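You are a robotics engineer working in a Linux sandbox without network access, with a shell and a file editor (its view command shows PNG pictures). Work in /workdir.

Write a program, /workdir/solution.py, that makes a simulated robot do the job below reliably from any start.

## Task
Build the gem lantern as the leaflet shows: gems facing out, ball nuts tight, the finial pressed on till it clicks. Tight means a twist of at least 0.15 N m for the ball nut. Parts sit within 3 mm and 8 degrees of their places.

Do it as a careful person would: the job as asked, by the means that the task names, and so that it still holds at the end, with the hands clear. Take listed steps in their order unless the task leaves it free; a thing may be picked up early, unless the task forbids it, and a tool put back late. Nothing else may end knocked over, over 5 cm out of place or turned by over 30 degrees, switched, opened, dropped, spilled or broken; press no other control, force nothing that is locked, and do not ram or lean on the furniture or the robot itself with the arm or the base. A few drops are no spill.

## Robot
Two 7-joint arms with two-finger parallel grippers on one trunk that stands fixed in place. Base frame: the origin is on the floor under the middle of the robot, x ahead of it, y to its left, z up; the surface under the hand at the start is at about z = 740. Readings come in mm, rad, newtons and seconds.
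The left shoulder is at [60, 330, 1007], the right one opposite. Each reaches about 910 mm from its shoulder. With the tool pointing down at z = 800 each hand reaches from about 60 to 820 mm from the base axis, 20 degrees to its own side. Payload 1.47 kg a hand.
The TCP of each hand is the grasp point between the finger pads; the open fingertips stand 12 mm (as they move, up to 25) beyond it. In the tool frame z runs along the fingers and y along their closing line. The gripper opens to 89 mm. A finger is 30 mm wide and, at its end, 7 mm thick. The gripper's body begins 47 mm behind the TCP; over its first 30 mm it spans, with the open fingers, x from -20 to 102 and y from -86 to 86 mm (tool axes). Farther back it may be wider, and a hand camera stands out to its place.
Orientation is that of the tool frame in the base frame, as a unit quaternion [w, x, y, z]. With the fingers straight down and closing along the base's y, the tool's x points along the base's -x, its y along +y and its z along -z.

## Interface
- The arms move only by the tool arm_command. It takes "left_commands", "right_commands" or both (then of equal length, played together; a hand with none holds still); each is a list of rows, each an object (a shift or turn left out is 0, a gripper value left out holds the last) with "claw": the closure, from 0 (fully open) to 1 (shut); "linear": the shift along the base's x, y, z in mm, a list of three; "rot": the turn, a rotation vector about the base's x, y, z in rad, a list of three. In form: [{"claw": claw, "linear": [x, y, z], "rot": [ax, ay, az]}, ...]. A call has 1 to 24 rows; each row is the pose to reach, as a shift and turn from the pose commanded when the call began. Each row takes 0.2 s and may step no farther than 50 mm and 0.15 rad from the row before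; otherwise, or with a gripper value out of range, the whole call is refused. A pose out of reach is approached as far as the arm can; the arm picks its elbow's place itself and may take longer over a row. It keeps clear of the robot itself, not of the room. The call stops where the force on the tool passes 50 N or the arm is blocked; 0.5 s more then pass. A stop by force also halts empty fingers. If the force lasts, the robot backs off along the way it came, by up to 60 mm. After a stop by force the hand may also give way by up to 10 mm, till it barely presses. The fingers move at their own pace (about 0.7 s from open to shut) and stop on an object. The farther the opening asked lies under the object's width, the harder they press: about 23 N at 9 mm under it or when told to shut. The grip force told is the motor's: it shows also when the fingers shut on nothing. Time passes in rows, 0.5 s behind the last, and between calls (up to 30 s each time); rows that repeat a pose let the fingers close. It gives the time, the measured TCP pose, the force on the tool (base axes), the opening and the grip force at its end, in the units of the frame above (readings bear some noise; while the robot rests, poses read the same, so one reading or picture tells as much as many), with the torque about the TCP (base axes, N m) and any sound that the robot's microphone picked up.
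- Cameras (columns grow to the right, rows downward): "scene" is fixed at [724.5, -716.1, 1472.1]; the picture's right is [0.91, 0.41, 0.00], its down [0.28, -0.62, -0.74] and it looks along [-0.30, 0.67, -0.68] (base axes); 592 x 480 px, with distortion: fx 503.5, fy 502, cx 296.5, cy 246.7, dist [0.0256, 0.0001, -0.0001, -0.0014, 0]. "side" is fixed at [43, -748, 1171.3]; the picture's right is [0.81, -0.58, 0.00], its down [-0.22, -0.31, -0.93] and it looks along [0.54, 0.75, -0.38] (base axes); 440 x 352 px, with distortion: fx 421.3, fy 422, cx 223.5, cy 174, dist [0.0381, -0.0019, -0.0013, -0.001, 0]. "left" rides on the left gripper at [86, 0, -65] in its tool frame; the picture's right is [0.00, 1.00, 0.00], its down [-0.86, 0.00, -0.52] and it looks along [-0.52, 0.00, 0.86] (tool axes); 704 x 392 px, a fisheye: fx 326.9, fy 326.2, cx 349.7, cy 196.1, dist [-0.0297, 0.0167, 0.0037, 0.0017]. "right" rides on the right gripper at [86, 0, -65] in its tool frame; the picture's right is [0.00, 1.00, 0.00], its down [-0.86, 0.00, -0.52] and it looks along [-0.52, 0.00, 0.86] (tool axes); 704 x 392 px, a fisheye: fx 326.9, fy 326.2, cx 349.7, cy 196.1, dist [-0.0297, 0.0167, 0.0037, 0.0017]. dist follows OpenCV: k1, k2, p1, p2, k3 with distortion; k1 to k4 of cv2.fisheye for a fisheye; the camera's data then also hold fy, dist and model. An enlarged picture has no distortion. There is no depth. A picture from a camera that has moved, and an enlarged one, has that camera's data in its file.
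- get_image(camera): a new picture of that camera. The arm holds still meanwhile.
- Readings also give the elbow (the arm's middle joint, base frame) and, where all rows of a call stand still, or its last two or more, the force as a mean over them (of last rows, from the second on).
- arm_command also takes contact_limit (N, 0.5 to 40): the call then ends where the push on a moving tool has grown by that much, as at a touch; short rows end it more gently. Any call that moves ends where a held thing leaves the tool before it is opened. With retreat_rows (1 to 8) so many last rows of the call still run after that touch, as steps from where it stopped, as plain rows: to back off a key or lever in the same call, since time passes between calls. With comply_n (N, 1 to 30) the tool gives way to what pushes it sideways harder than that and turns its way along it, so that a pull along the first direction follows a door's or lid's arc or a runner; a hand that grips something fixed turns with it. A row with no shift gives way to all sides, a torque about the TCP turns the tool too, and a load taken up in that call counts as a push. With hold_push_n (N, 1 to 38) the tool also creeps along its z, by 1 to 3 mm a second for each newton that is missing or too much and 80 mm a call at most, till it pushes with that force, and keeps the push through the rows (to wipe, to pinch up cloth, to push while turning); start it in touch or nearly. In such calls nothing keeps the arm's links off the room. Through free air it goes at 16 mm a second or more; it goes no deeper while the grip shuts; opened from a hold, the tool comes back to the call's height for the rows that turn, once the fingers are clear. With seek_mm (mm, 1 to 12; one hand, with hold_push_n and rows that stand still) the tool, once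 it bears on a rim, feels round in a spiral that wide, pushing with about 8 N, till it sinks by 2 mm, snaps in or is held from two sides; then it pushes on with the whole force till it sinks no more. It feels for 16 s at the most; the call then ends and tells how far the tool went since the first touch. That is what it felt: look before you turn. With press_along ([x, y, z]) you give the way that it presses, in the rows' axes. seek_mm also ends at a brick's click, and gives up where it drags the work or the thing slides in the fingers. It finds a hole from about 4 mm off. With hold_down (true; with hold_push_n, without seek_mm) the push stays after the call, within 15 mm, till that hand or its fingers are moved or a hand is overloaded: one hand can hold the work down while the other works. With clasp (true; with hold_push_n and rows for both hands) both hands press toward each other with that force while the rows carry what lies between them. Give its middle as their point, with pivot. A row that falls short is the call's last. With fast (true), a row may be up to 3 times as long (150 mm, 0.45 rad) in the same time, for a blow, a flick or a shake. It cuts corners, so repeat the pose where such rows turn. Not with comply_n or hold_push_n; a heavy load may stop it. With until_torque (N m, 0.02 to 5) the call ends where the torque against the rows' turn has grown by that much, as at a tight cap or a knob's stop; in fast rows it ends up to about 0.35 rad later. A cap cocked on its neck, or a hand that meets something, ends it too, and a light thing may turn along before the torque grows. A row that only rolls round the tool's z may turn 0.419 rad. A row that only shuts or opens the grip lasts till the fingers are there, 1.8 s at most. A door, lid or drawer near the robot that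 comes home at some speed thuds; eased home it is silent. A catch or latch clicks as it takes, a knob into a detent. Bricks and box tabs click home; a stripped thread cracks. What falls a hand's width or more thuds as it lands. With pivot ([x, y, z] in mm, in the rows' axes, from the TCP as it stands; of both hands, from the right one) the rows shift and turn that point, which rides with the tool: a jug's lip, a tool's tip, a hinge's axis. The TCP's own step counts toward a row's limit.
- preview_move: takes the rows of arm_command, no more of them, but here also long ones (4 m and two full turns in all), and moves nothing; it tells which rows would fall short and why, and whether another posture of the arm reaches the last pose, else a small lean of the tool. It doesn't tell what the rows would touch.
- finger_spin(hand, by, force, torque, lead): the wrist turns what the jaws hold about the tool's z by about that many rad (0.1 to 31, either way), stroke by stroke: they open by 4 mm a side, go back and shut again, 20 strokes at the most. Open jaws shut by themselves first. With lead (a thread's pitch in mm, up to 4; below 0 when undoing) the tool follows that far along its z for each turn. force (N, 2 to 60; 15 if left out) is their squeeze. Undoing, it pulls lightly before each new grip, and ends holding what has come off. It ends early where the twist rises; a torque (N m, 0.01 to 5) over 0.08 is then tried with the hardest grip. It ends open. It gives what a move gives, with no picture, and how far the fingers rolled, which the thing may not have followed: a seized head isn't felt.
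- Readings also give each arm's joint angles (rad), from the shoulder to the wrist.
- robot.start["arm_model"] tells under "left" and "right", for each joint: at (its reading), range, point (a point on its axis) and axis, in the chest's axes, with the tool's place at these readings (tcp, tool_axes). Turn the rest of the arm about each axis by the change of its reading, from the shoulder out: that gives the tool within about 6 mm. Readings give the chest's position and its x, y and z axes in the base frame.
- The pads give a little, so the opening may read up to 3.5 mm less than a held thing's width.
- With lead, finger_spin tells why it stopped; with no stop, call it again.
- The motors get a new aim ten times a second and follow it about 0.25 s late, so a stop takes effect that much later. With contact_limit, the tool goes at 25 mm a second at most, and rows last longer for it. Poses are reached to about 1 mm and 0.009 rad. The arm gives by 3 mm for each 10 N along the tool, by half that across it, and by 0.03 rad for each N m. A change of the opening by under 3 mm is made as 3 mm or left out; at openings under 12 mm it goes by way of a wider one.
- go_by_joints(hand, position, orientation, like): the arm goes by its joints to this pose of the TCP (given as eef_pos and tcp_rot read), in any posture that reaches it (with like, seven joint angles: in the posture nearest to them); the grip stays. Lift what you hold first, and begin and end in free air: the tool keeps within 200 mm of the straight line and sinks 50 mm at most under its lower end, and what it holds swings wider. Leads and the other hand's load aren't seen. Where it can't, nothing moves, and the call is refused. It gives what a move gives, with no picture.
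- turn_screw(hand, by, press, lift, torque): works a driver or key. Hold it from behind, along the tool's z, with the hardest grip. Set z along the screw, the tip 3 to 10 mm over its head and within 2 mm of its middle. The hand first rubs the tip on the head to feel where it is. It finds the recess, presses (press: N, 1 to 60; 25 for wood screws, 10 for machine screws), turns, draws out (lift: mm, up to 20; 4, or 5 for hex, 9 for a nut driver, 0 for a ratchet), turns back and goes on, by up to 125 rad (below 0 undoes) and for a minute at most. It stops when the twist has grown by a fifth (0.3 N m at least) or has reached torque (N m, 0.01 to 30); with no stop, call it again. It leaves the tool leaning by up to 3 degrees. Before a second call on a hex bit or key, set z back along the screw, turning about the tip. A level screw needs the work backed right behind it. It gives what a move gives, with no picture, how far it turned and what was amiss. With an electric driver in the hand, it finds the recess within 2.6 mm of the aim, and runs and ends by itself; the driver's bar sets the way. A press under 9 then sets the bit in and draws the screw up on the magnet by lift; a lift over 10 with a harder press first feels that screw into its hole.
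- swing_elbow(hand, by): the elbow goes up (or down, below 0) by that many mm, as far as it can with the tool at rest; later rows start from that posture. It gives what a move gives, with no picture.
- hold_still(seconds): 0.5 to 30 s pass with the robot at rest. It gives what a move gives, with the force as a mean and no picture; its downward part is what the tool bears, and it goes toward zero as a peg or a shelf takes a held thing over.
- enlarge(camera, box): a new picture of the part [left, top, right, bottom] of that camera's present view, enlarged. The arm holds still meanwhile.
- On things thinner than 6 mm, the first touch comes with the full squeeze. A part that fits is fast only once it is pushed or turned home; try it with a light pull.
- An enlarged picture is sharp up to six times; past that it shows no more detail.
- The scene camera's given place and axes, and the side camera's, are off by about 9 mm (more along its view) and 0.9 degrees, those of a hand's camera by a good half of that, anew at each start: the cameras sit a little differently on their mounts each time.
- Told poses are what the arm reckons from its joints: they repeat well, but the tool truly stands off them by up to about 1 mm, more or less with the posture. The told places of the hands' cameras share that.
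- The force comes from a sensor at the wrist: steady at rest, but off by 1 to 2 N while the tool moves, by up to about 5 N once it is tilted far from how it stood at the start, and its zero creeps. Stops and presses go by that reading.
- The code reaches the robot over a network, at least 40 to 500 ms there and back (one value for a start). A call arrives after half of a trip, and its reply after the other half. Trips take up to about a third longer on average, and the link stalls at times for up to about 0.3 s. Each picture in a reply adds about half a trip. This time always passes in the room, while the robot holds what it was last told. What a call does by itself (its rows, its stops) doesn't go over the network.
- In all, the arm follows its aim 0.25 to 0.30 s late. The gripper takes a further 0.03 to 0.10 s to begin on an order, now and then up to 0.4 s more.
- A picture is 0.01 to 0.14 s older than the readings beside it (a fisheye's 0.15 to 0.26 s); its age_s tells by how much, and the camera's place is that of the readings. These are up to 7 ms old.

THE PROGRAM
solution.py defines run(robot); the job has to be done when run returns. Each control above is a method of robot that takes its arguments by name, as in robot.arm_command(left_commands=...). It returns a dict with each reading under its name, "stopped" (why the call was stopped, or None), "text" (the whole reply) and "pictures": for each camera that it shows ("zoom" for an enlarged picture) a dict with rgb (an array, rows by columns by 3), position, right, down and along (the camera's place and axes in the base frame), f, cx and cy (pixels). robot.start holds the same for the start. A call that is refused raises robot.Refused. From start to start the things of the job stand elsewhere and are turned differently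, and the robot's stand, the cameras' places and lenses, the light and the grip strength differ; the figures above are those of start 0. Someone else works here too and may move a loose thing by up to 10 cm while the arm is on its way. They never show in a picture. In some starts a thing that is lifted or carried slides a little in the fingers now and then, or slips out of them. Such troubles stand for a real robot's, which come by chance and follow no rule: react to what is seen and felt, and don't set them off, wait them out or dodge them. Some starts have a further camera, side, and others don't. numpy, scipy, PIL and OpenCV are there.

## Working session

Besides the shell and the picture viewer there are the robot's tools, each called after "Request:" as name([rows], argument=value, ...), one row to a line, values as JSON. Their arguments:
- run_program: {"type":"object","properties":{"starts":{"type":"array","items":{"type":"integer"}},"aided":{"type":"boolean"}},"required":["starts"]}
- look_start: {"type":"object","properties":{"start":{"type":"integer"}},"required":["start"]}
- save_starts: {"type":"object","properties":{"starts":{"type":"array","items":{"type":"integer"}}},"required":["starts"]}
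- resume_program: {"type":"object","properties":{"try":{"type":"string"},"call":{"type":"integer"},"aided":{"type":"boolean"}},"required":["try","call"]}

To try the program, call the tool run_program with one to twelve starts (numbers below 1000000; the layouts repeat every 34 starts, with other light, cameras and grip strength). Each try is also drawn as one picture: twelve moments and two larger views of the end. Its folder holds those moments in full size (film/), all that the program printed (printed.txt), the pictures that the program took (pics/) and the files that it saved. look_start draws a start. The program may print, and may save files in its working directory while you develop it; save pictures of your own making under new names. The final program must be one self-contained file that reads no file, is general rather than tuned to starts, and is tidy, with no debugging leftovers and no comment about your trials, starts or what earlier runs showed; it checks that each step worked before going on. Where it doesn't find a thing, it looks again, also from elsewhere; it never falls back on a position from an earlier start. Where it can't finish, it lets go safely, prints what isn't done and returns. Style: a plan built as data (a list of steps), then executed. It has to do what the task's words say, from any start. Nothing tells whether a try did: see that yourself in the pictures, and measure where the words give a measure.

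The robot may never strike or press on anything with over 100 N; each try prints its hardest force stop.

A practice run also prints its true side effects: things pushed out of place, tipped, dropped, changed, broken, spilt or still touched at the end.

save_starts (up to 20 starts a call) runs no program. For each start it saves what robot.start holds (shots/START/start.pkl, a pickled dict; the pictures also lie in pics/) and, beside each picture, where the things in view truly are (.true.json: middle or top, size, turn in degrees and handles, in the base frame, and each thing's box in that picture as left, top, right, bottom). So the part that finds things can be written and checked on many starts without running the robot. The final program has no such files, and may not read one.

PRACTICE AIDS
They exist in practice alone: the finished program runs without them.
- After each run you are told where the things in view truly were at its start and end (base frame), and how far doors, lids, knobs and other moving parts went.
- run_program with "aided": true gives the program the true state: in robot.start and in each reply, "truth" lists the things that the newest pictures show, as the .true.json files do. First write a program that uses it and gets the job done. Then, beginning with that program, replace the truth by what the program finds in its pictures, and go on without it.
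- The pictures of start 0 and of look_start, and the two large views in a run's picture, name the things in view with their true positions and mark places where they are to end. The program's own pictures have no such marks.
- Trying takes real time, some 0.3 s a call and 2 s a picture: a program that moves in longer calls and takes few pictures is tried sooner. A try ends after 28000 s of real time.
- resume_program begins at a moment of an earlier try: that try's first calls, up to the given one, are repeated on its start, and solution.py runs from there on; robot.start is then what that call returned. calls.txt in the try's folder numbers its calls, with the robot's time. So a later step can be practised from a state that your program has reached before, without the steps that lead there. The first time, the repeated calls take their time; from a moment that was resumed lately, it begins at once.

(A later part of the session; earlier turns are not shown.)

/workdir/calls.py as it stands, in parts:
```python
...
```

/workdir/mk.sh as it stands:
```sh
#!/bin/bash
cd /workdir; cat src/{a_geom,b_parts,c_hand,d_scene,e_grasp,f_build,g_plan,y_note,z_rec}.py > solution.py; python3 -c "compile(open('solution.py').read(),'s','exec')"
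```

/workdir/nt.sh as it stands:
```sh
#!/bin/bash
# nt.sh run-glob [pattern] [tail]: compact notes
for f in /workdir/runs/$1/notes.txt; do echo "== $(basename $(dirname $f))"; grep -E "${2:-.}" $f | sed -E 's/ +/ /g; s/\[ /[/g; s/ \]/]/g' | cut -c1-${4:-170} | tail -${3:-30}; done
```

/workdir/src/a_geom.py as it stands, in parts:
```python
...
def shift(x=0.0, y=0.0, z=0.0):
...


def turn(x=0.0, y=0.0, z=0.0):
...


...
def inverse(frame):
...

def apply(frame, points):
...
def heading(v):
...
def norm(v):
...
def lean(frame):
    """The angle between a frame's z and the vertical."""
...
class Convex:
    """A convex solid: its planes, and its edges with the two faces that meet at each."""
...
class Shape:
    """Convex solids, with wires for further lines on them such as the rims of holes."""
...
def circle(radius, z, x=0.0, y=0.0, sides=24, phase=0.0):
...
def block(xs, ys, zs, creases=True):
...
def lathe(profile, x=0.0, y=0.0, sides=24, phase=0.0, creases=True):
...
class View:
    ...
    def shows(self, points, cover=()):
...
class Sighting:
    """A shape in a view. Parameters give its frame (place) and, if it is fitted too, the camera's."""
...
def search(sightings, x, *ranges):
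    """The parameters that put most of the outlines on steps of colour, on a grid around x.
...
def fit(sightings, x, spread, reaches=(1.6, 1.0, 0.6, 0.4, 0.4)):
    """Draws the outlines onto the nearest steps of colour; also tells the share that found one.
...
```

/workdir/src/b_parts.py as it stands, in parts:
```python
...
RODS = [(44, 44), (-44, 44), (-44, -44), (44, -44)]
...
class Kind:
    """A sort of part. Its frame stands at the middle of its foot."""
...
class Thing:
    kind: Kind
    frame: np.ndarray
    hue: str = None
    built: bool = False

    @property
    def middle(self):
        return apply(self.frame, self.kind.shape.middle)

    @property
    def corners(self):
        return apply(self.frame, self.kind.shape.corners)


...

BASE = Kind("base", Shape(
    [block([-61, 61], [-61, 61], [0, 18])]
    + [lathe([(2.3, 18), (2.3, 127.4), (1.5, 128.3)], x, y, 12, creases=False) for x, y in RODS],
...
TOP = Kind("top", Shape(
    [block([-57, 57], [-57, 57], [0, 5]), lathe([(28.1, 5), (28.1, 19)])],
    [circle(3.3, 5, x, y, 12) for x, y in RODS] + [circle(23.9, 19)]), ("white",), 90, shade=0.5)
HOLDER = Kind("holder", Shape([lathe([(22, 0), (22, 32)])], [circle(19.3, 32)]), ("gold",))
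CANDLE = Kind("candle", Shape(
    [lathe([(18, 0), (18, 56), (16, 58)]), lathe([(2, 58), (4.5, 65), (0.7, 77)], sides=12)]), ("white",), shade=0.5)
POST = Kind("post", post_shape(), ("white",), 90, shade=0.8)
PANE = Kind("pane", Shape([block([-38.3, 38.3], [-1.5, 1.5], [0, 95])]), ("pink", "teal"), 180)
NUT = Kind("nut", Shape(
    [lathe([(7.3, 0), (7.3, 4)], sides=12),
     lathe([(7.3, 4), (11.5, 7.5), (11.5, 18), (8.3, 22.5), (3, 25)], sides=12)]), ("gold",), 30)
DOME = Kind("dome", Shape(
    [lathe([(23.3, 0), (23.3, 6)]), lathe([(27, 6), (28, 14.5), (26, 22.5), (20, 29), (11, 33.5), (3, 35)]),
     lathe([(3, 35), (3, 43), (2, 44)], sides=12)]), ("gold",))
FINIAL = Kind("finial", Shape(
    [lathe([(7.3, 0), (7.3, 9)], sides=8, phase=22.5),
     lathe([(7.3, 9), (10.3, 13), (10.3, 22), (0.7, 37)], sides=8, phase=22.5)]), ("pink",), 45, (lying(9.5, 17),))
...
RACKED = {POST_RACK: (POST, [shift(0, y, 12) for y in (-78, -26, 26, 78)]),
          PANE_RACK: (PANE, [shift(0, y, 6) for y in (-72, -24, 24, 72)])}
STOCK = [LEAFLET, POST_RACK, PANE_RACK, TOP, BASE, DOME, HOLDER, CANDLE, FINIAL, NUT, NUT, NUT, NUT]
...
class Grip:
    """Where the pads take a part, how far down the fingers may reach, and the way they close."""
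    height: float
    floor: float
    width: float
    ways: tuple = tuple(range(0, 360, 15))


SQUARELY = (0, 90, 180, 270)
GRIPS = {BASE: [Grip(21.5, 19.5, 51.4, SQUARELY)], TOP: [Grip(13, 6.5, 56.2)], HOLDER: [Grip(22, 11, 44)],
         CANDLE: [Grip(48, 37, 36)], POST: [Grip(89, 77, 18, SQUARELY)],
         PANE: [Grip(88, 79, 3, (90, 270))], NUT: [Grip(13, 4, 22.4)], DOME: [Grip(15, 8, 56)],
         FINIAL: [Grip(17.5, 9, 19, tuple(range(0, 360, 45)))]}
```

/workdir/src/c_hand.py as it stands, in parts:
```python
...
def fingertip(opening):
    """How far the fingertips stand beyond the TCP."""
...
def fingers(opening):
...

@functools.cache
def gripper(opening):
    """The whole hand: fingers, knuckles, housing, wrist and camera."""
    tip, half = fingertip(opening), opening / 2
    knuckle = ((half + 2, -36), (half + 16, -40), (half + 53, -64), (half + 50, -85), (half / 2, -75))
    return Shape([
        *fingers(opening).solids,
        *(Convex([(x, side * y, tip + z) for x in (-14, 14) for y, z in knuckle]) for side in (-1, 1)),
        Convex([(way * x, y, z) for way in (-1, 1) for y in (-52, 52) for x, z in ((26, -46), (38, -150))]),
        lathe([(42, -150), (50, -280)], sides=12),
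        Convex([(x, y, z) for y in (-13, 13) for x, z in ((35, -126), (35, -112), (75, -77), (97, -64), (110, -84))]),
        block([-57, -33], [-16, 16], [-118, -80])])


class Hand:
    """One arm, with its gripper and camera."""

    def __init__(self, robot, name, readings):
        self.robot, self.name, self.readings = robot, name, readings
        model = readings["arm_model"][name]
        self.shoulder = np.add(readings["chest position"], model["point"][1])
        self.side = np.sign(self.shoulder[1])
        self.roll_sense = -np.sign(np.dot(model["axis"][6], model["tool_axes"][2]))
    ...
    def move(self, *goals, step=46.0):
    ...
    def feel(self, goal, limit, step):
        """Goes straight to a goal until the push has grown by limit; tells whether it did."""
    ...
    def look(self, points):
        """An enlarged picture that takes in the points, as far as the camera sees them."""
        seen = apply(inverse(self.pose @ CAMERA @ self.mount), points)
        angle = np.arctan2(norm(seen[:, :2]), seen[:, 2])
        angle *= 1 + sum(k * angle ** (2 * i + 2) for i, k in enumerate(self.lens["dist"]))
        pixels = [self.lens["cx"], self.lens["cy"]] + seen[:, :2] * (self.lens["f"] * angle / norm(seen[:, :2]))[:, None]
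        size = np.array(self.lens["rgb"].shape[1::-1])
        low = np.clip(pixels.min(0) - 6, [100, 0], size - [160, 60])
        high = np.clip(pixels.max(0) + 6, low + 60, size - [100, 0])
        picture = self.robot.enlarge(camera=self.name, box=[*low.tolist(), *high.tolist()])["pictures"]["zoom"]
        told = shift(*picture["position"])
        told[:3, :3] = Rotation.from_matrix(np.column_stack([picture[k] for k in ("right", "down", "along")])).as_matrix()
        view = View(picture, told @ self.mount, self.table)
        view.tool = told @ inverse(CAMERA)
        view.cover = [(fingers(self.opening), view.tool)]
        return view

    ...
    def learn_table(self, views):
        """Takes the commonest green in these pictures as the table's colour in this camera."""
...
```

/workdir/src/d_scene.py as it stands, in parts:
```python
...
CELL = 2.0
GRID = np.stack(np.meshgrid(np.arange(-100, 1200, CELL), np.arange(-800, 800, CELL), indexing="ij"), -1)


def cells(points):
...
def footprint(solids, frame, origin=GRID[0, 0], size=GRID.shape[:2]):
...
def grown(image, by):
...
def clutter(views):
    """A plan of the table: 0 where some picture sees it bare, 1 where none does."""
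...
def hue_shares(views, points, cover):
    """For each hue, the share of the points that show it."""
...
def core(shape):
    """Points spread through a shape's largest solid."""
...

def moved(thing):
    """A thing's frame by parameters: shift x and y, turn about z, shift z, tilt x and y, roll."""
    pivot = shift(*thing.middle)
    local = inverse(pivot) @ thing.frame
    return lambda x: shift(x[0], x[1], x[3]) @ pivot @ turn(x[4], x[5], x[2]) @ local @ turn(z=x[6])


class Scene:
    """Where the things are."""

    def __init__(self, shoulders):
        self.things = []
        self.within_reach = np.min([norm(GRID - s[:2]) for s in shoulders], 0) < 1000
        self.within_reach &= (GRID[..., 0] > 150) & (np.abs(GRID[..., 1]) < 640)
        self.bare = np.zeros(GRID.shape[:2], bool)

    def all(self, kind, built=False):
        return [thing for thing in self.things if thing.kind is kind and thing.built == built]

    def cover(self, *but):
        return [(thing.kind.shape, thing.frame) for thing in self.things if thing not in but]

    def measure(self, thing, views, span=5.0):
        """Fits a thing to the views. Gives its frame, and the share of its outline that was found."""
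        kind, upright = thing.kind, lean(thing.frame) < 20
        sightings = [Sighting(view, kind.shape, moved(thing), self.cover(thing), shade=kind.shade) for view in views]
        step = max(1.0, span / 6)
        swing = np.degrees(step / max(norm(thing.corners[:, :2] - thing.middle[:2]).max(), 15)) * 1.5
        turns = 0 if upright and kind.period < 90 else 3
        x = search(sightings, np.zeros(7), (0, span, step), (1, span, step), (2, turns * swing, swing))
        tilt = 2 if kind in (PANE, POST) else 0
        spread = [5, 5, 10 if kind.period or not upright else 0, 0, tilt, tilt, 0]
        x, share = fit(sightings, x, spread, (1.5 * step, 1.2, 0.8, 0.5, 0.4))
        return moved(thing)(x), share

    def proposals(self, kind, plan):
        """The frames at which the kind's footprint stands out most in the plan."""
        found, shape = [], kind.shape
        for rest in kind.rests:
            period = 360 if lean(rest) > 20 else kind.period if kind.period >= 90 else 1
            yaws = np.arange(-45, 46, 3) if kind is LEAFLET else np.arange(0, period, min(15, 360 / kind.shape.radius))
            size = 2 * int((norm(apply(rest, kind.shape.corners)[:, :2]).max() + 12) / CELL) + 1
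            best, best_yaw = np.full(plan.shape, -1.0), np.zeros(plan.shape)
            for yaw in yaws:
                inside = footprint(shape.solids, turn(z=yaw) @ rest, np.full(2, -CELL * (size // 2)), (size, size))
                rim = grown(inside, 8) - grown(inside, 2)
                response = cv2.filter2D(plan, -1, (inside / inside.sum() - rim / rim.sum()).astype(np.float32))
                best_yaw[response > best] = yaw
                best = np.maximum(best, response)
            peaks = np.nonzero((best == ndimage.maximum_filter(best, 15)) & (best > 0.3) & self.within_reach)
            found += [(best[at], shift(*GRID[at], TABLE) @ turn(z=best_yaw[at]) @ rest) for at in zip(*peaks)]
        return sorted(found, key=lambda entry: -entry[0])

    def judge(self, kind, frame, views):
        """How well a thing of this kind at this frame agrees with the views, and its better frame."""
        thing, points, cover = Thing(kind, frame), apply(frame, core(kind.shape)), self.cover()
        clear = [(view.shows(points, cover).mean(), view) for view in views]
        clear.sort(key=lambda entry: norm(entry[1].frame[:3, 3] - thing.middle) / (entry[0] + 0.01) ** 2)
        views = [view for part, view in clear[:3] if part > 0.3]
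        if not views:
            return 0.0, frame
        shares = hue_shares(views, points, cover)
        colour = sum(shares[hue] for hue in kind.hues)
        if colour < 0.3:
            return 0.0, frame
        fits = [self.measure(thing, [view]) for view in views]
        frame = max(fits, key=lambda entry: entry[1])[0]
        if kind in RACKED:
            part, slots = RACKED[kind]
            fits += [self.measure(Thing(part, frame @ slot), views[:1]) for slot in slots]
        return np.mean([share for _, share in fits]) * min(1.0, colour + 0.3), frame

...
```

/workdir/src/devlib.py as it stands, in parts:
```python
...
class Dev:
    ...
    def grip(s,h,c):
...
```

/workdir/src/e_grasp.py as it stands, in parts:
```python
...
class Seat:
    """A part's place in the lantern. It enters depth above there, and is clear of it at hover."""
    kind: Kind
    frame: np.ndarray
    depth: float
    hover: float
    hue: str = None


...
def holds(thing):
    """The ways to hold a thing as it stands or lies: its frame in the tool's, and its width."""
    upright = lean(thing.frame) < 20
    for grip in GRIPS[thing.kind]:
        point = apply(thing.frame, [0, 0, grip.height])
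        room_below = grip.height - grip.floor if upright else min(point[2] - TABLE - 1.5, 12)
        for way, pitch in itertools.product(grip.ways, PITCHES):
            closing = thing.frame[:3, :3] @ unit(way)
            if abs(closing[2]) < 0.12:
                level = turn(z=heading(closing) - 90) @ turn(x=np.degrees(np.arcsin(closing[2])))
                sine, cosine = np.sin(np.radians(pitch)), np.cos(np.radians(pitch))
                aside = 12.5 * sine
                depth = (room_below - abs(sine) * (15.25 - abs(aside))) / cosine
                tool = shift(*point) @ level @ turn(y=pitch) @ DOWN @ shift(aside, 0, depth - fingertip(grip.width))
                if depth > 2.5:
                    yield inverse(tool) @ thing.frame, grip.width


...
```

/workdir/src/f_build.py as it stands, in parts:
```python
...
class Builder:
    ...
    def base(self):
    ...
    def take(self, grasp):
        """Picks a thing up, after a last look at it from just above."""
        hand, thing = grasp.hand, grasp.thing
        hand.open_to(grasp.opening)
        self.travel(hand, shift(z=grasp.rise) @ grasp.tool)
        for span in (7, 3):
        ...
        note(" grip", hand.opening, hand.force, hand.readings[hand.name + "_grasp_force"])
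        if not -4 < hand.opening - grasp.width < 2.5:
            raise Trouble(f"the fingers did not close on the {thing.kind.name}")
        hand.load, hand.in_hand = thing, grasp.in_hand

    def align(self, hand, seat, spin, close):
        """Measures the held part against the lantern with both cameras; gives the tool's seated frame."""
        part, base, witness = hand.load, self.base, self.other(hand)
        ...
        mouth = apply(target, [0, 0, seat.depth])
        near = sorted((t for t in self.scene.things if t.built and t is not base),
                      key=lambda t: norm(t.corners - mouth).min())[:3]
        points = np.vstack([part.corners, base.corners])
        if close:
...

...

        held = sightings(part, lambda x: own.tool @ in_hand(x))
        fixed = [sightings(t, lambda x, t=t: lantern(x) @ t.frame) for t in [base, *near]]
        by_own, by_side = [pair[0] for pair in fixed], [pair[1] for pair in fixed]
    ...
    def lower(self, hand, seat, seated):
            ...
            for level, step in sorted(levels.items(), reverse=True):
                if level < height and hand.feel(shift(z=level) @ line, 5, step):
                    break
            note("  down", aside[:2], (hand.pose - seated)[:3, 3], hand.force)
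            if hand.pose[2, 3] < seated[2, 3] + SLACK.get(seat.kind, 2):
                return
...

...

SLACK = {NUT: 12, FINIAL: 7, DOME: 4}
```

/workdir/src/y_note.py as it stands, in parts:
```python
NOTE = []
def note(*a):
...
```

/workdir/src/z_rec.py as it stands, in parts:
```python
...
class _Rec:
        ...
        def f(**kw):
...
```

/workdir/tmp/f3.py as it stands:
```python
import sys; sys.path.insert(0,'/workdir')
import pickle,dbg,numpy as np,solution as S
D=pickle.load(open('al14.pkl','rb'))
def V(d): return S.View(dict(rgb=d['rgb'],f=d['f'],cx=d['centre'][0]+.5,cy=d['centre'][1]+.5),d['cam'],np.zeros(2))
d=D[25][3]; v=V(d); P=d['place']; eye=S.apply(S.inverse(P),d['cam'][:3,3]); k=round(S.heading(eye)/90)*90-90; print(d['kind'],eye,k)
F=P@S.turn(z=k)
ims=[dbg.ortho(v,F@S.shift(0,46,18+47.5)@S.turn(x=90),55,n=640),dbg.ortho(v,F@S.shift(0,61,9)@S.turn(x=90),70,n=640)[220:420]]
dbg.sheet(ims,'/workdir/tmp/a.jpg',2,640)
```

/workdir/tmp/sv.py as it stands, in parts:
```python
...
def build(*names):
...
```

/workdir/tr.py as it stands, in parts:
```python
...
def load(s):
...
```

View /workdir/tmp/a.jpg

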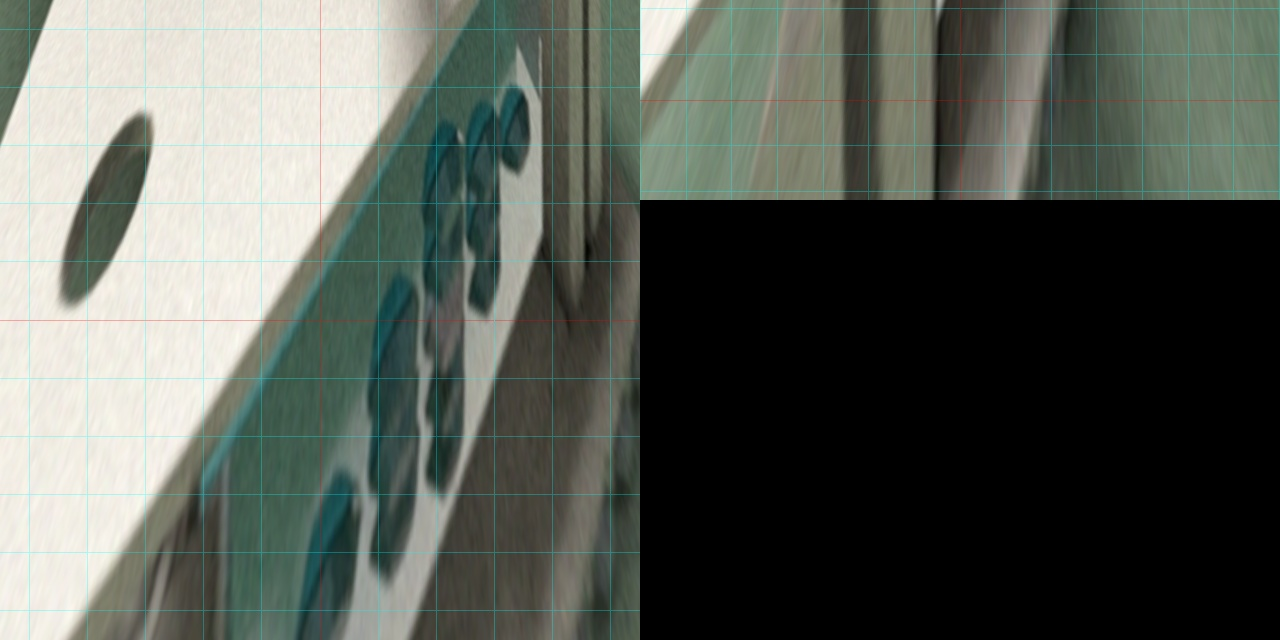

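```bash
cd /workdir/tmp && sed -i "s/d=D\[25\]\[3\]/d=[q for q in D[25] if q['kind']=='base'][-1]/" f3.py && sed -i 's/,2,640)/,2,520)/' f3.py && python f3.py
```

```text
base [ 114.12168008 -328.2929222   325.72079052] -180
```

View /workdir/tmp/a.jpg

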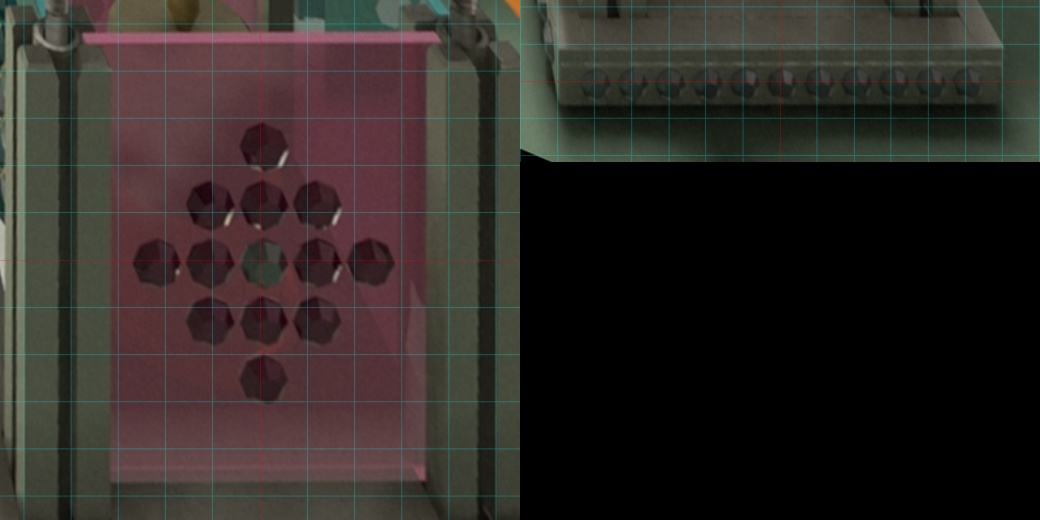

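```bash
cd /workdir && python - <<'E'
p='src/b_parts.py'; s=open(p).read()
s=s.replace("block([-61, 61], [-61, 61], [0, 18])","block([-61, 61], [-61, 61], [2.5, 18])")
s=s.replace('''BASE = Kind(''','''def pane_shape():
    """The gems stand on the pane's +y face."""
    gem = apply(turn(x=-90), np.vstack([circle(5.1, 1.5, sides=8), circle(3, 4.5, sides=8)]))
    gems = [Convex(gem + [11.3 * i, 0, 47.5 + 12.3 * k], creases=False)
            for i in range(-2, 3) for k in range(-2, 3) if abs(i) + abs(k) <= 2]
    return Shape([block([-38.3, 38.3], [-1.5, 1.5], [0, 95]), *gems])


BASE = Kind(''',1)
s=s.replace('''Shape([block([-38.3, 38.3], [-1.5, 1.5], [0, 95])]), ("pink", "teal"), 180)''','''pane_shape(), ("pink", "teal"), 360)''')
s=s.replace('''    ways: tuple = tuple(range(0, 360, 15))
''','''    ways: tuple = tuple(range(0, 360, 15))
    off_middle: float = 0.0
''')
s=s.replace("HOLDER: [Grip(22, 11, 44)]","HOLDER: [Grip(19, 8, 44)]").replace("Grip(48, 37, 36)","Grip(43, 31.5, 36)").replace("Grip(89, 77, 18, SQUARELY)","Grip(74, 62, 18, SQUARELY)").replace("Grip(88, 79, 3, (90, 270))","Grip(66, 54, 6, (90, 270), 1.5)").replace("Grip(13, 4, 22.4)","Grip(13, 3, 22.4)")
open(p,'w').write(s)

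p='src/c_hand.py'; s=open(p).read()
a=s.index("@functools.cache\ndef gripper"); b=s.index("class Hand")
s=s[:a]+'''@functools.cache
def jaws(opening):
    """The fingers with their knuckles and the housing: what the hand's own camera sees of it."""
    tip, half = fingertip(opening), opening / 2
    knuckle = ((half + 2, -36), (half + 16, -40), (half + 53, -64), (half + 50, -85), (half / 2, -75))
    return Shape([
        *fingers(opening).solids,
        *(Convex([(x, side * y, tip + z) for x in (-14, 14) for y, z in knuckle]) for side in (-1, 1)),
        Convex([(way * x, y, z) for way in (-1, 1) for y in (-52, 52) for x, z in ((26, -46), (38, -150))])])


@functools.cache
def gripper(opening):
    """The whole hand, with its wrist and camera."""
    return Shape([
        *jaws(opening).solids, lathe([(42, -150), (50, -280)], sides=12), block([-57, -33], [-16, 16], [-118, -80]),
        Convex([(x, y, z) for y in (-13, 13) for x, z in ((35, -126), (35, -112), (75, -77), (97, -64), (110, -84))])])


'''+s[b:]
s=s.replace("view.cover = [(fingers(self.opening), view.tool)]","view.cover = [(jaws(round(self.opening)), view.tool)]")
open(p,'w').write(s)

p='src/e_grasp.py'; s=open(p).read()
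s=s.replace("[0, 0, grip.height])","[0, grip.off_middle, grip.height])")
s=s.replace("    hover: float\n","    hover: float\n    mates: tuple\n").replace("and is clear of it at hover.","and is clear of its mates at hover.")
open(p,'w').write(s)

p='src/f_build.py'; s=open(p).read()
a=s.index("        near = sorted(("); b=s.index("        points = np.vstack([part.corners, base.corners])")
s=s[:a]+'''        guides = [t for t in self.scene.things if t.built and (t.kind in seat.mates or not close and t.kind in (BASE, TOP))]
'''+s[b:]
s=s.replace("for t in [base, *near]]","for t in guides]")
s=s.replace('''                if level < height and hand.feel(shift(z=level) @ line, 5, step):
                    break
''','''                if level < height and hand.feel(shift(z=level) @ line, 5, step):
                    hand.move(shift(z=-1.5) @ hand.pose)
                    break
''').replace("SLACK.get(seat.kind, 2)","SLACK.get(seat.kind, 3)").replace("FINIAL: 7, DOME: 4}","FINIAL: 7, DOME: 4, POST: 2.3}")
s=s.replace("if not -4 < hand.opening - grasp.width < 2.5","if not -4 < hand.opening - grasp.width < 2.5")
s=s.replace('''        hand.load, hand.in_hand = thing, grasp.in_hand
''','''        hand.load, hand.in_hand = thing, grasp.in_hand
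        if thing.kind is PANE and hand.opening < 4:
            hand.in_hand = hand.in_hand @ shift(y=1.5)
''')
open(p,'w').write(s)
p='src/g_plan.py'; s=open(p).read()
a=s.index("SEATS"); b=s.index("def run")
s=s[:a]+'''SEATS = [Seat(HOLDER, shift(z=18), 5, 30, (BASE,)),
         Seat(CANDLE, shift(z=22.5), 27.5, 53, (HOLDER,)),
         *(Seat(POST, shift(x, y, 14), 114.3, 139, (BASE,)) for x, y in RODS),
         *(Seat(PANE, turn(z=90 * k) @ shift(0, 44, 18), 96, 133, (POST,), hue) for k, hue in enumerate(2 * PANE.hues)),
         Seat(TOP, shift(z=114), 14.3, 39, (BASE, POST)),
         *(Seat(NUT, shift(x, y, 119), 9.3, 34, (BASE, TOP)) for x, y in RODS),
         Seat(DOME, shift(z=127), 6, 36, (TOP,)),
         Seat(FINIAL, shift(z=162), 9, 34, (DOME,))]


'''+s[b:]
open(p,'w').write(s)
E
./mk.sh
```

```text
(no output)
```

Request:
run_program(starts=[14,5])

```text
start 14: the program ran to its end; ended at 441 s after 240 calls; force stops 0; side effects: none; picture: runs/016_start14/film.png
truly, at the start (base frame, mm): lantern base middle [502.0, 159.0, 804.0], turned 91.0 degrees; grooved post middle [481.0, 462.0, 802.0], turned -94.0 degrees; gem pane middle [449.0, 346.0, 793.0], turned -93.0 degrees; grooved post middle [532.0, 459.0, 802.0], turned -94.0 degrees; gem pane middle [497.0, 343.0, 793.0], turned -93.0 degrees; grooved post middle [584.0, 455.0, 802.0], turned -94.0 degrees; gem pane middle [593.0, 339.0, 793.0], turned -93.0 degrees; grooved post middle [636.0, 452.0, 802.0], turned -94.0 degrees; gem pane middle [545.0, 341.0, 793.0], turned -93.0 degrees; votive holder middle [374.0, 27.0, 756.0], turned 7.0 degrees; votive candle middle [499.0, -211.0, 779.0], turned 40.0 degrees; lantern top middle [497.0, -50.0, 749.0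], turned -140.0 degrees; lantern dome middle [586.0, -234.0, 762.0], turned 165.0 degrees; ball nut middle [475.0, -312.0, 752.0], turned -67.0 degrees; ball nut middle [431.0, -276.0, 752.0], turned 175.0 degrees; ball nut middle [597.0, -307.0, 752.0], turned 172.0 degrees
truly, at the end (base frame, mm): lantern base middle [502.0, 159.0, 804.0], turned 91.0 degrees; grooved post middle [459.0, 114.0, 804.0], turned -89.0 degrees; gem pane middle [448.0, 342.0, 793.0], turned -93.0 degrees; grooved post middle [458.0, 202.0, 804.0], turned -89.0 degrees; gem pane middle [497.0, 344.0, 793.0], turned -93.0 degrees; grooved post middle [546.0, 203.0, 804.0], turned -89.0 degrees; gem pane middle [593.0, 339.0, 793.0], turned -93.0 degrees; grooved post middle [547.0, 115.0, 804.0], turned -89.0 degrees; gem pane middle [545.0, 341.0, 793.0], turned -93.0 degrees; votive holder middle [503.0, 159.0, 774.0], turned 22.0 degrees; votive candle middle [503.0, 159.0, 801.0], turned 71.0 degrees; lantern top middle [497.0, -50.0, 749.0], turned -140.0 degrees; lantern dome middle [586.0, -234.0, 762.0], turned 165.0 degrees; ball nut middle [475.0, -312.0, 752.0], turned -67.0 degrees; ball nut middle [431.0, -276.0, 752.0], turned 175.0 degrees; ball nut middle [597.0, -307.0, 752.0], turned 172.0 degrees
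not done: the left arm stopped short: stopped in row 5 (left hand): the held thing left the tool; the commanded pose is now the measured one

start 5: the program ran to its end; ended at 99 s after 55 calls; force stops 0; side effects: none; picture: runs/016_start5/film.png
truly, at the start (base frame, mm): lantern base middle [422.0, 86.0, 804.0], turned -179.0 degrees; grooved post middle [507.0, 442.0, 802.0], turned -109.0 degrees; gem pane middle [427.0, 267.0, 793.0], turned -88.0 degrees; grooved post middle [556.0, 425.0, 802.0], turned -109.0 degrees; gem pane middle [475.0, 268.0, 793.0], turned -88.0 degrees; grooved post middle [605.0, 407.0, 802.0], turned -109.0 degrees; gem pane middle [571.0, 271.0, 793.0], turned -88.0 degrees; grooved post middle [654.0, 390.0, 802.0], turned -109.0 degrees; gem pane middle [523.0, 270.0, 793.0], turned -88.0 degrees; votive holder middle [621.0, 10.0, 756.0], turned -164.0 degrees; votive candle middle [583.0, -217.0, 779.0], turned 83.0 degrees; lantern top middle [434.0, -53.0, 749.0], turned 178.0 degrees; lantern dome middle [378.0, -349.0, 762.0], turned 43.0 degrees; ball nut middle [456.0, -245.0, 752.0], turned -122.0 degrees; ball nut middle [587.0, -86.0, 752.0], turned -152.0 degrees; ball nut middle [392.0, -188.0, 752.0], turned -160.0 degrees
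truly, at the end (base frame, mm): lantern base middle [422.0, 86.0, 804.0], turned -179.0 degrees; grooved post middle [507.0, 442.0, 802.0], turned -109.0 degrees; gem pane middle [427.0, 267.0, 793.0], turned -88.0 degrees; grooved post middle [556.0, 425.0, 802.0], turned -109.0 degrees; gem pane middle [475.0, 268.0, 793.0], turned -88.0 degrees; grooved post middle [605.0, 407.0, 802.0], turned -109.0 degrees; gem pane middle [571.0, 271.0, 793.0], turned -88.0 degrees; grooved post middle [654.0, 390.0, 802.0], turned -109.0 degrees; gem pane middle [523.0, 270.0, 793.0], turned -88.0 degrees; votive holder middle [603.0, 99.0, 756.0], turned -163.0 degrees; votive candle middle [583.0, -217.0, 779.0], turned 83.0 degrees; lantern top middle [434.0, -53.0, 749.0], turned 178.0 degrees; lantern dome middle [378.0, -349.0, 762.0], turned 43.0 degrees; ball nut middle [456.0, -245.0, 752.0], turned -122.0 degrees; ball nut middle [587.0, -86.0, 752.0], turned -152.0 degrees; ball nut middle [392.0, -188.0, 752.0], turned -160.0 degrees
not done: the holder is no longer where it was
```

```bash
cd /workdir; python calls.py 016_start14 233 | cut -c1-190; ./nt.sh 016_start14 'align|close|down|grip' 22 150; ./nt.sh 016_start5 'take' 3; python - <<'E'
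import pickle
L=pickle.load(open('/workdir/runs/016_start14/rec.pkl','rb')); print(L[-1][2]['text'][:900])
E
```

```text
233 look left
234 431.3 l 1  [-3.1, -5.9, -19.1] [447.2, 338.4, 877.0] yaw -92 tilt 1 F [0.4, 0.7, 0.3] w 22.4 
235 434.8 l 14 {'contact_limit': 5} [0.5, 0.2, -52.4] [448.7, 339.2, 824.6] yaw -92 tilt 1 F [0.5, 0.5, 0.4] w 22.4 
237 look left
238 437.6 l 1  [-0.5, 3.6, -0.0] [447.9, 342.5, 824.5] yaw -92 tilt 2 F [0.4, 0.3, 0.1] w 22.4 
239 438.9 l 1  [1.0] [447.4, 342.5, 824.3] yaw -92 tilt 2 F [-0.2, 0.3, 0.1] w 5.6 
240 440.8 l 22  [54.2, -137.4, 144.6] [447.2, 342.7, 967.9] yaw -92 tilt 2 F [0.2, 0.2, 0.2] w 0.0 stopped in row 5 (left hand): the held thing left the tool; the commanded pose is now the m
== 016_start14
 down [0. 0.] [0.34 -0.21 2.26] [0. 0.5 0.3]
 grip 36.0 [0.2 -0.1 0.1] 23.3
 align [-0.31 -0.25 0.47 0.24 0.05 0.14 -0.94 0.06 0.46 0.01 -0.13 0. -1.98 -0.89 -1.17] [0.93 0.87 0.81 0.82] d03
 close [0.54 -0.28 0.06 0. 0. -0. 0.21 -0. -0.92 0.01 0.22 0. -1.82 -0.79 -0.75] [1. 0.95 0.97 0.92] d04
 down [0. 0.] [-0.05 0.5 1.33] [0. -0.3 2.2]
 grip 18.0 [0.4 0.3 0.] 22.5
 align [0.01 0.09 0.69 0.04 -0.11 -0.04 -1.3 0.06 0.73 -0.1 0.75 -0.26 0.22 -0.56 -1.93] [0.87 0.83 0.81 0.78] d05
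 close [-0.22 0.22 -0.67 0. 0. 0.02 -0.02 0.01 -0.24 -0. 0.17 0.06 0.01 -0.49 -2.11] [0.97 0.97 0.99 0.95] d06
 down [0. 0.] [0.29 0.12 0.2] [-0.5 0. 2.3]
 grip 18.0 [0.3 0.3 -0.4] 23.1
 align [-0.06 0.01 0.58 0.06 -0.05 -0.1 -2.04 -0.02 0.82 -0.33 1.18 0.5 -0.07 -0.55 -1.76] [0.94 0.95 0.84 0.78] d07
 close [0.13 -0.12 -0.66 0. 0. -0. 0.2 0. -0.29 -0.02 0.05 -0.03 -0.08 -0.69 -2.21] [0.99 0.98 0.97 0.93] d08
 down [0. 0.] [0.21 0.04 -0.02] [-0.4 0.3 2.8]
 grip 18.0 [0.2 0.5 -0.1] 23.1
 align [-0.14 0.1 -0.06 -0.06 -0.09 0.02 -2.71 0.05 0.78 0.04 0.65 0.68 -0.03 -0.87 -2.14] [0.93 0.98 0.88 0.8] d09
 close [0.05 -0.07 -0.36 0. 0. 0. 0.32 -0.03 -0.2 0. -0.01 -0.04 -0.13 -0.94 -2.2] [1. 0.99 0.96 0.96] d10
 down [0. 0.] [-0.02 0.05 -0.28] [-3.3 1.9 3.]
 grip 18.0 [0.6 -0.1 0.6] 23.3
 align [-0.07 0.05 0.51 -0.02 -0.09 -0.01 -1.78 0.03 0.73 -0.13 1.17 0.19 -0.17 -0.71 -2.54] [0.97 0.94 0.83 0.8] d11
 close [0.17 0.03 -0.19 0. 0. 0.02 0.09 -0.02 0.02 -0. 0.03 -0.01 0.01 -0.87 -2.67] [0.97 0.99 1. 0.85] d12
 down [0. 0.] [0.14 -0.16 -0.6] [-2.9 1.3 3.1]
 grip 5.6 [-0.2 0.3 0.1] 26.0
== 016_start5
take holder left [624.23 6.92 740.] [2.2 -3.87 0.] 0.1
t: 440.8
left_eef_pos: [447.2, 342.7, 967.9]
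left_tcp_rot: [0.013, 0.725, 0.689, 0.019]
left_ft_force: [0.2, 0.2, 0.2]
left_torque: [-0.02, 0.03, 0.0]
left_gripper_width: 0.0
left_grasp_force: 20.4
left_joint angles: [0.62, -0.375, -0.592, 2.358, -0.246, 1.066, 1.693]
left_elbow: [21.8, 392.9, 1296.0]
right_eef_pos: [586.3, -70.7, 1052.9]
right_tcp_rot: [-0.138, 0.796, -0.556, -0.196]
right_ft_force: [0.5, -0.3, -0.3]
right_torque: [0.07, 0.05, 0.03]
right_gripper_width: 88.8
right_grasp_force: 0.0
right_joint angles: [-0.044, 0.408, 0.415, 1.368, 0.33, 1.408, 1.504]
right_elbow: [220.9, -316.0, 1257.1]
left joints allow a turn about the tool's z of: [5.411, -1.396]
chest position: [0.1, 0.2, 1006.9]
chest axes: [[1.0, 0.0, -0.0001], [0.0, 1.0, -0.0001], [0.0001, 0.0001, 1.0]]
stopped in row 5 (left hand): the held thing left the tool; the commanded pose is now the measured one
```

```bash
cd /workdir
python - <<'E'
p='src/b_parts.py'; s=open(p).read()
s=s.replace('''    kind: Kind
    frame: np.ndarray
    hue: str = None
    built: bool = False
''','''    kind: Kind
    frame: np.ndarray = None        # None while it is not known where the thing is
    on: "Thing" = None              # the rack or the base that carries it
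    hue: str = None
''')
open(p,'w').write(s)

p='src/d_scene.py'; s=open(p).read()
a=s.index("def moved(thing)"); b=s.index("    def proposals")
s=s[:a]+'''def moved(thing):
    """A thing's frame by parameters: shift x and y, turn about the vertical, lean about its own x."""
    pivot = shift(*thing.middle)
    local = inverse(pivot) @ thing.frame
    return lambda x: shift(x[0], x[1]) @ pivot @ turn(z=x[2]) @ local @ turn(x=x[3])


class Scene:
    """Where the things are."""

    def __init__(self, shoulders):
        self.things = [Thing(kind) for kind in STOCK]
        self.base = next(thing for thing in self.things if thing.kind is BASE)
        self.things += [Thing(RACKED[rack.kind][0], on=rack) for rack in self.things if rack.kind in RACKED for _ in range(4)]
        self.within_reach = np.min([norm(GRID - s[:2]) for s in shoulders], 0) < 1000
        self.within_reach &= (GRID[..., 0] > 150) & (np.abs(GRID[..., 1]) < 640)
        self.bare = np.zeros(GRID.shape[:2], np.uint8)

    @property
    def lantern(self):
        return [self.base, *self.riders(self.base)]

    def riders(self, carrier):
        return [thing for thing in self.things if thing.on is carrier]

    def loose(self, kind):
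        return [thing for thing in self.things if thing.kind is kind and thing.on is not self.base]

    def cover(self, *but):
        return [(t.kind.shape, t.frame) for t in self.things if t.frame is not None and t not in but]

    def put(self, thing, frame):
        """Gives a thing a new frame; what it carries goes along."""
        for rider in self.riders(thing):
            rider.frame = frame @ inverse(thing.frame) @ rider.frame
        thing.frame = frame

    def measure(self, thing, views, span=5.0, but=()):
        """Fits a thing to the views. Gives its frame, and the share of its outline that was found."""
        kind, upright, cover = thing.kind, lean(thing.frame) < 20, self.cover(thing, *but)
        sightings = [Sighting(view, kind.shape, moved(thing), cover, shade=kind.shade) for view in views]
        step = max(1.0, span / 6)
        swing = np.degrees(step / max(norm(thing.corners[:, :2] - thing.middle[:2]).max(), 15)) * 1.5
        round_ = upright and kind.period < 90
        x = search(sightings, np.zeros(4), (0, span, step), (1, span, step), (2, 0 if round_ else 3 * swing, swing))
        spread = [5, 5, 0 if round_ else 10, 2 if upright and kind is PANE else 0]
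        x, share = fit(sightings, x, spread, (1.5 * step, 1.2, 0.8, 0.5, 0.4))
        return moved(thing)(x), share

'''+s[b:]
a=s.index("    def judge")
s=s[:a]+'''    def clearest(self, thing, views):
        """The three views that show the thing best."""
        points, cover = apply(thing.frame, core(thing.kind.shape)), self.cover(thing, thing.on)
        clear = [(view.shows(points, cover).mean(), view) for view in views]
        clear.sort(key=lambda entry: norm(entry[1].frame[:3, 3] - thing.middle) / (entry[0] + 0.01) ** 2)
        return [view for part, view in clear[:3] if part > 0.3]

    def judge(self, thing, views):
        """How well a thing agrees with the views, and its better frame."""
        kind, views = thing.kind, self.clearest(thing, views)
        if not views:
            return 0.0, thing.frame
        shares = hue_shares(views, apply(thing.frame, core(kind.shape)), self.cover(thing, thing.on))
        colour = sum(shares[hue] for hue in kind.hues) * (2 if kind is PANE else 1)
        if colour < 0.3:
            return 0.0, thing.frame
        fits = [self.measure(thing, [view]) for view in views]
        frame = max(fits, key=lambda entry: entry[1])[0]
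        if kind in RACKED and thing not in self.things:
            part, slots = RACKED[kind]
            fits += [self.measure(Thing(part, frame @ slot), views[:1]) for slot in slots]
        return np.mean([share for _, share in fits]) * min(1.0, colour + 0.3), frame

    def find(self, kind, views, plan):
        """The frame of one more thing of this kind, where no known thing stands; None if there is none."""
        plan = plan.copy()
        for shape, frame in self.cover():
            plan[grown(footprint(shape.solids, frame), 2) > 0] = 0
        judged = []
        for response, frame in self.proposals(kind, plan)[:8]:
            if all(response > score * earlier for score, _, earlier in judged):
                judged.append((*self.judge(Thing(kind, frame), views), response))
        note(kind.name, [(round(s, 2), round(r, 2), f[:2, 3].round().tolist()) for s, f, r in judged if s > 0])
        score, frame, response = max(judged, key=lambda entry: entry[0] * entry[2], default=(0, None, 0))
        return frame if score * response > 0.2 else None

    def update(self, views):
        """Confirms each thing where it was, or else looks for it all over the table."""
        plan = clutter(views)
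        self.bare = (plan < 0.5).astype(np.uint8)
        things = [thing for thing in self.things if thing.on is not self.base]
        for thing in things:
            if thing.frame is not None and not thing.on:
                self.confirm(thing, views, plan)
        for thing in things:
            if thing.frame is None and not thing.on:
                thing.frame = self.find(thing.kind, views, plan)
                if thing.kind in RACKED and thing.frame is not None:
                    self.fill(thing, views)

    def confirm(self, thing, views, plan):
        riders = self.riders(thing)
        score, frame = self.judge(thing, views)
        note("confirm", thing.kind.name, score)
        if score > 0.35:
            self.put(thing, frame)
        elif not riders:
            thing.frame = None

    def fill(self, rack, views):
        """Finds the parts in their rack's slots; of a pane, also its colour and the side with the gems."""
        part, slots = RACKED[rack.kind]
        for thing, slot in zip(self.riders(rack), slots):
            thing.frame = rack.frame @ slot
        for thing in self.riders(rack):
            if part is PANE:
                self.face(thing, views)

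    def face(self, pane, views):
        near, slot = self.clearest(pane, views), pane.frame
        fits = [self.measure(Thing(PANE, slot @ turn(z=way)), near, 3, [pane]) for way in (0, 180)]
        pane.frame = max(fits, key=lambda entry: entry[1])[0]
        points = apply(pane.frame, [[x, 0, z] for x in range(-30, 31, 6) for z in (50, 60, 70, 80, 90)])
        shares = hue_shares(views, points, self.cover(pane))
        pane.hue = max(PANE.hues, key=shares.get)
        note("pane", pane.frame[:3, 3], pane.frame[0, 1], [round(f[1], 2) for f in fits], pane.hue, shares["pink"], shares["teal"])
'''
open(p,'w').write(s)
E
cat tmp/sv.py tmp/d9.py
```

```text
import sys,os; sys.path[:0]=['/workdir','/workdir/src']
from dbg import *; from replay import *; import tr
np.set_printoptions(precision=2,suppress=True,linewidth=160)
def build(*names):
    g={'__name__':'builtins'}; exec(compile(''.join(open(f'/workdir/src/{n}.py').read() for n in names),'sol','exec'),g); return g
def views(g,s): return g['survey_views'](Replay(f'012_start{s}'))
from sv import *
import time
g=build('a_geom','b_parts','c_hand','d_scene','e8','y_note'); globals().update(g)
for s in map(int,sys.argv[1:]):
    V=views(g,s)
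    for k in(0,6):
        h=Hand.__new__(Hand); h.table=V[k].table; h.learn_table(V[k:k+6]); print(h.table,end='')
    t=time.time(); plan=clutter(V); sc=Scene(); NOTE.clear()
    for kind in STOCK:
        th=sc.find(kind,V,plan)
        if th:
            sc.things.append(th); P=apply(th.frame,core(kind.shape))
            NOTE[-1]+=' hue %s'%np.median(np.vstack([v.hues(P[None])[0][v.shows(P,sc.cover(th))] for v in V]),0)
    print(s,time.time()-t); print('\n'.join(NOTE))
```

```bash
cd /workdir && python - <<'E'
p='src/b_parts.py'; s=open(p).read()
s=s.replace('''    frame: np.ndarray = None        # None while it is not known where the thing is
    on: "Thing" = None              # the rack or the base that carries it
    hue: str = None
''','''    frame: np.ndarray
    on: "Thing" = None              # the rack or the base that carries it
    lost: bool = False              # then the frame is only where it was last
    hue: str = None
''')
open(p,'w').write(s)

p='src/d_scene.py'; s=open(p).read()
a=s.index("        self.things = [Thing(kind) for"); b=s.index("        self.within_reach = ")
s=s[:a]+'''        self.things = [Thing(kind, np.eye(4), lost=True) for kind in STOCK]
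        self.base = self.things[STOCK.index(BASE)]
        for kind, (part, slots) in RACKED.items():
            self.things += [Thing(part, slot, self.things[STOCK.index(kind)]) for slot in slots]
'''+s[b:]
s=s.replace("if thing.kind is kind and thing.on is not self.base]","if thing.kind is kind and thing.on is not self.base and thing.known]")
s=s.replace("if t.frame is not None and t not in but]","if t.known and t not in but]")
a=s.index("    def clearest")
s=s[:a]+'''    def clearest(self, trial, views, but):
        """The three views that show a thing best."""
        points, cover = apply(trial.frame, core(trial.kind.shape)), self.cover(*but)
        clear = [(view.shows(points, cover).mean(), view) for view in views]
        clear.sort(key=lambda entry: norm(entry[1].frame[:3, 3] - trial.middle) / (entry[0] + 0.01) ** 2)
        return [view for part, view in clear[:3] if part > 0.3]

    def judge(self, thing, frame, views):
        """How well the views agree with a lost thing at this frame, and its better frame."""
        kind, trial = thing.kind, Thing(thing.kind, frame)
        views = self.clearest(trial, views, [thing])
        if not views:
            return 0.0, frame
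        shares = hue_shares(views, apply(frame, core(kind.shape)), self.cover())
        colour = sum(shares[hue] for hue in kind.hues) * (2 if kind is PANE else 1)
        if colour < 0.3:
            return 0.0, frame
        fits = [self.measure(trial, [view]) for view in views]
        frame = max(fits, key=lambda entry: entry[1])[0]
        for rider in self.riders(thing):
            fits.append(self.measure(Thing(rider.kind, frame @ inverse(thing.frame) @ rider.frame), views[:1]))
        return np.mean([share for _, share in fits]) * min(1.0, colour + 0.3), frame

    def find(self, thing, views, plan):
        """Looks for a lost thing where it was, and wherever no known thing stands."""
        kind, plan = thing.kind, plan.copy()
        for shape, frame in self.cover():
            plan[grown(footprint(shape.solids, frame), 2) > 0] = 0
        judged = [(*self.judge(thing, thing.frame, views), 0.6)] if thing.frame[2, 3] > 0 else []
        for response, frame in self.proposals(kind, plan)[:8]:
            if self.riders(thing):
                frame = frame @ turn(z=-round(heading((inverse(thing.frame) @ frame)[:3, 0]) / kind.period) * kind.period)
            if all(response > score * earlier for score, _, earlier in judged):
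                judged.append((*self.judge(thing, frame, views), response))
        note(kind.name, [(round(s, 2), round(r, 2), f[:2, 3].round().tolist(), round(lean(f))) for s, f, r in judged if s > 0])
        score, frame, response = max(judged, key=lambda entry: entry[0] * entry[2], default=(0, None, 0))
        if score * response > 0.2:
            if norm(frame[:3, 3] - thing.frame[:3, 3]) > 15:
                thing.on = None
            self.put(thing, frame)
            thing.lost = False

    def face(self, pane, views):
        """Finds a pane's colour, and which of its faces bears the gems."""
        near = self.clearest(pane, views, [pane])
        fits = [self.measure(Thing(PANE, pane.frame @ turn(z=way)), near, 3, [pane]) for way in (0, 180)]
        pane.frame = max(fits, key=lambda entry: entry[1])[0]
        points = apply(pane.frame, [[x, 0, z] for x in range(-30, 31, 6) for z in (50, 60, 70, 80, 90)])
        shares = hue_shares(views, points, self.cover(pane))
        pane.hue = max(PANE.hues, key=shares.get)
        note("pane", pane.frame[:3, 3], pane.frame[0, 1], [round(f[1], 2) for f in fits], pane.hue, shares["pink"], shares["teal"])

    def update(self, views):
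        """Looks for all lost things in new views of the table."""
        plan = clutter(views)
        self.bare = (plan < 0.5).astype(np.uint8)
        for thing in self.things:
            if thing.lost:
                self.find(thing, views, plan)
        for pane in self.loose(PANE):
            if not pane.hue:
                self.face(pane, views)

    def free_spots(self, radius):
        """Places on the bare table with room around them, the roomiest in the robot's middle first."""
        free = self.bare.copy()
        for shape, frame in self.cover():
            free[footprint(shape.solids, frame) > 0] = 0
        room = CELL * cv2.distanceTransform(free, cv2.DIST_L2, 5) - radius
        worth = np.where(room > 12, np.minimum(room, 55) - 0.25 * norm(GRID - MIDDLE), -np.inf)
        while worth.max() > -np.inf:
            spot = GRID[np.unravel_index(worth.argmax(), worth.shape)]
            worth[norm(GRID - spot) < 60] = -np.inf
            yield spot
'''
s=s.replace('''indexing="ij"), -1)
''','''indexing="ij"), -1)
MIDDLE = np.array([480.0, -30.0])
''',1)
open(p,'w').write(s)

p='src/b_parts.py'; s=open(p).read()
s=s.replace('''    @property
    def middle(self):''','''    @property
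    def known(self):
        return not self.lost and (self.on is None or self.on.known)

    @property
    def middle(self):''')
open(p,'w').write(s)
E
cat > tmp/d9.py <<'E'
from sv import *
import time
g=build('a_geom','b_parts','c_hand','d_scene','e8','y_note'); globals().update(g)
for s in map(int,sys.argv[1:]):
    V=views(g,s)
    for k in(0,6):
        h=Hand.__new__(Hand); h.table=V[k].table; h.learn_table(V[k:k+6])
    t=time.time(); sc=Scene([np.array([60,330,1007]),np.array([60,-330,1007])]); NOTE.clear()
    sc.update(V)
    print(s,round(time.time()-t),[t.kind.name for t in sc.things if t.lost],[x.tolist() for x in itertools.islice(sc.free_spots(12),3)]); print('\n'.join(n for n in NOTE if n.startswith('pane [') or 'rack' in n))
E
cd tmp && python d9.py 36 56 63 64 | cut -c1-150
```

```text
36 21 [] [[568.0, -38.0], [474.0, 62.0], [414.0, 68.0]]
post rack [((0.74), (0.99), [622.0, 382.0], 0)]
pane rack [((0.68), (0.74), [635.0, 221.0], 0), ((0.43), (0.53), [657.0, 219.0], 0), ((0.19), (0.52), [646.0, 638.0], 0)]
pane [705.53 208.06 746.  ] -0.98 [(0.63), (0.57)] pink 0.39 0.0
pane [658.8 218.2 746. ] -0.98 [(0.66), (0.57)] teal 0.0 0.35
pane [611.87 227.96 746.  ] -0.98 [(0.61), (0.49)] teal 0.0 0.41
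pane [562.78 236.82 746.  ] 0.98 [(0.43), (0.53)] pink 0.54 0.0
56 28 [] [[500.0, -34.0], [590.0, 88.0], [514.0, 134.0]]
post rack [((0.77), (0.98), [611.0, 335.0], 0), ((0.53), (0.87), [756.0, 600.0], 0)]
pane rack [((0.75), (0.8), [763.0, 164.0], 0)]
pane [690.42 154.28 746.  ] -0.99 [(0.6), (0.77)] pink 0.24 0.0
pane [737.87 160.18 746.  ] -0.99 [(0.67), (0.79)] teal 0.0 0.37
pane [785.47 163.88 746.  ] 0.99 [(0.65), (0.37)] teal 0.0 0.48
pane [832.57 172.15 746.  ] 0.99 [(0.86), (0.53)] pink 0.52 0.0
63 23 ['leaflet'] [[464.0, -28.0], [464.0, -88.0], [456.0, 32.0]]
post rack [((0.72), (0.96), [586.0, 471.0], 0)]
pane rack [((0.61), (0.85), [642.0, 309.0], 0), ((0.34), (0.65), [663.0, 305.0], 0)]
pane [712.57 293.37 746.  ] -0.98 [(0.75), (0.61)] pink 0.31 0.0
pane [664.75 303.34 746.  ] -0.98 [(0.69), (0.55)] teal 0.0 0.43
pane [618.24 312.47 746.  ] -0.98 [(0.67), (0.53)] teal 0.0 0.38
pane [572.29 322.45 746.  ] -0.98 [(0.82), (0.65)] pink 0.51 0.0
64 23 [] [[516.0, 64.0], [576.0, 68.0], [516.0, 124.0]]
post rack [((0.75), (0.92), [658.0, 490.0], 0)]
pane rack [((0.7), (0.85), [682.0, 331.0], 0)]
pane [612.09 331.53 746.  ] -1.0 [(0.62), (0.74)] pink 0.56 0.0
pane [659.65 331.69 746.  ] -1.0 [(0.58), (0.7)] teal 0.0 0.31
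pane [705.09 331.85 746.  ] -1.0 [(0.61), (0.61)] teal 0.0 0.25
pane [750.71 331.3  746.  ] 1.0 [(0.7), (0.44)] pink 0.71 0.0
```

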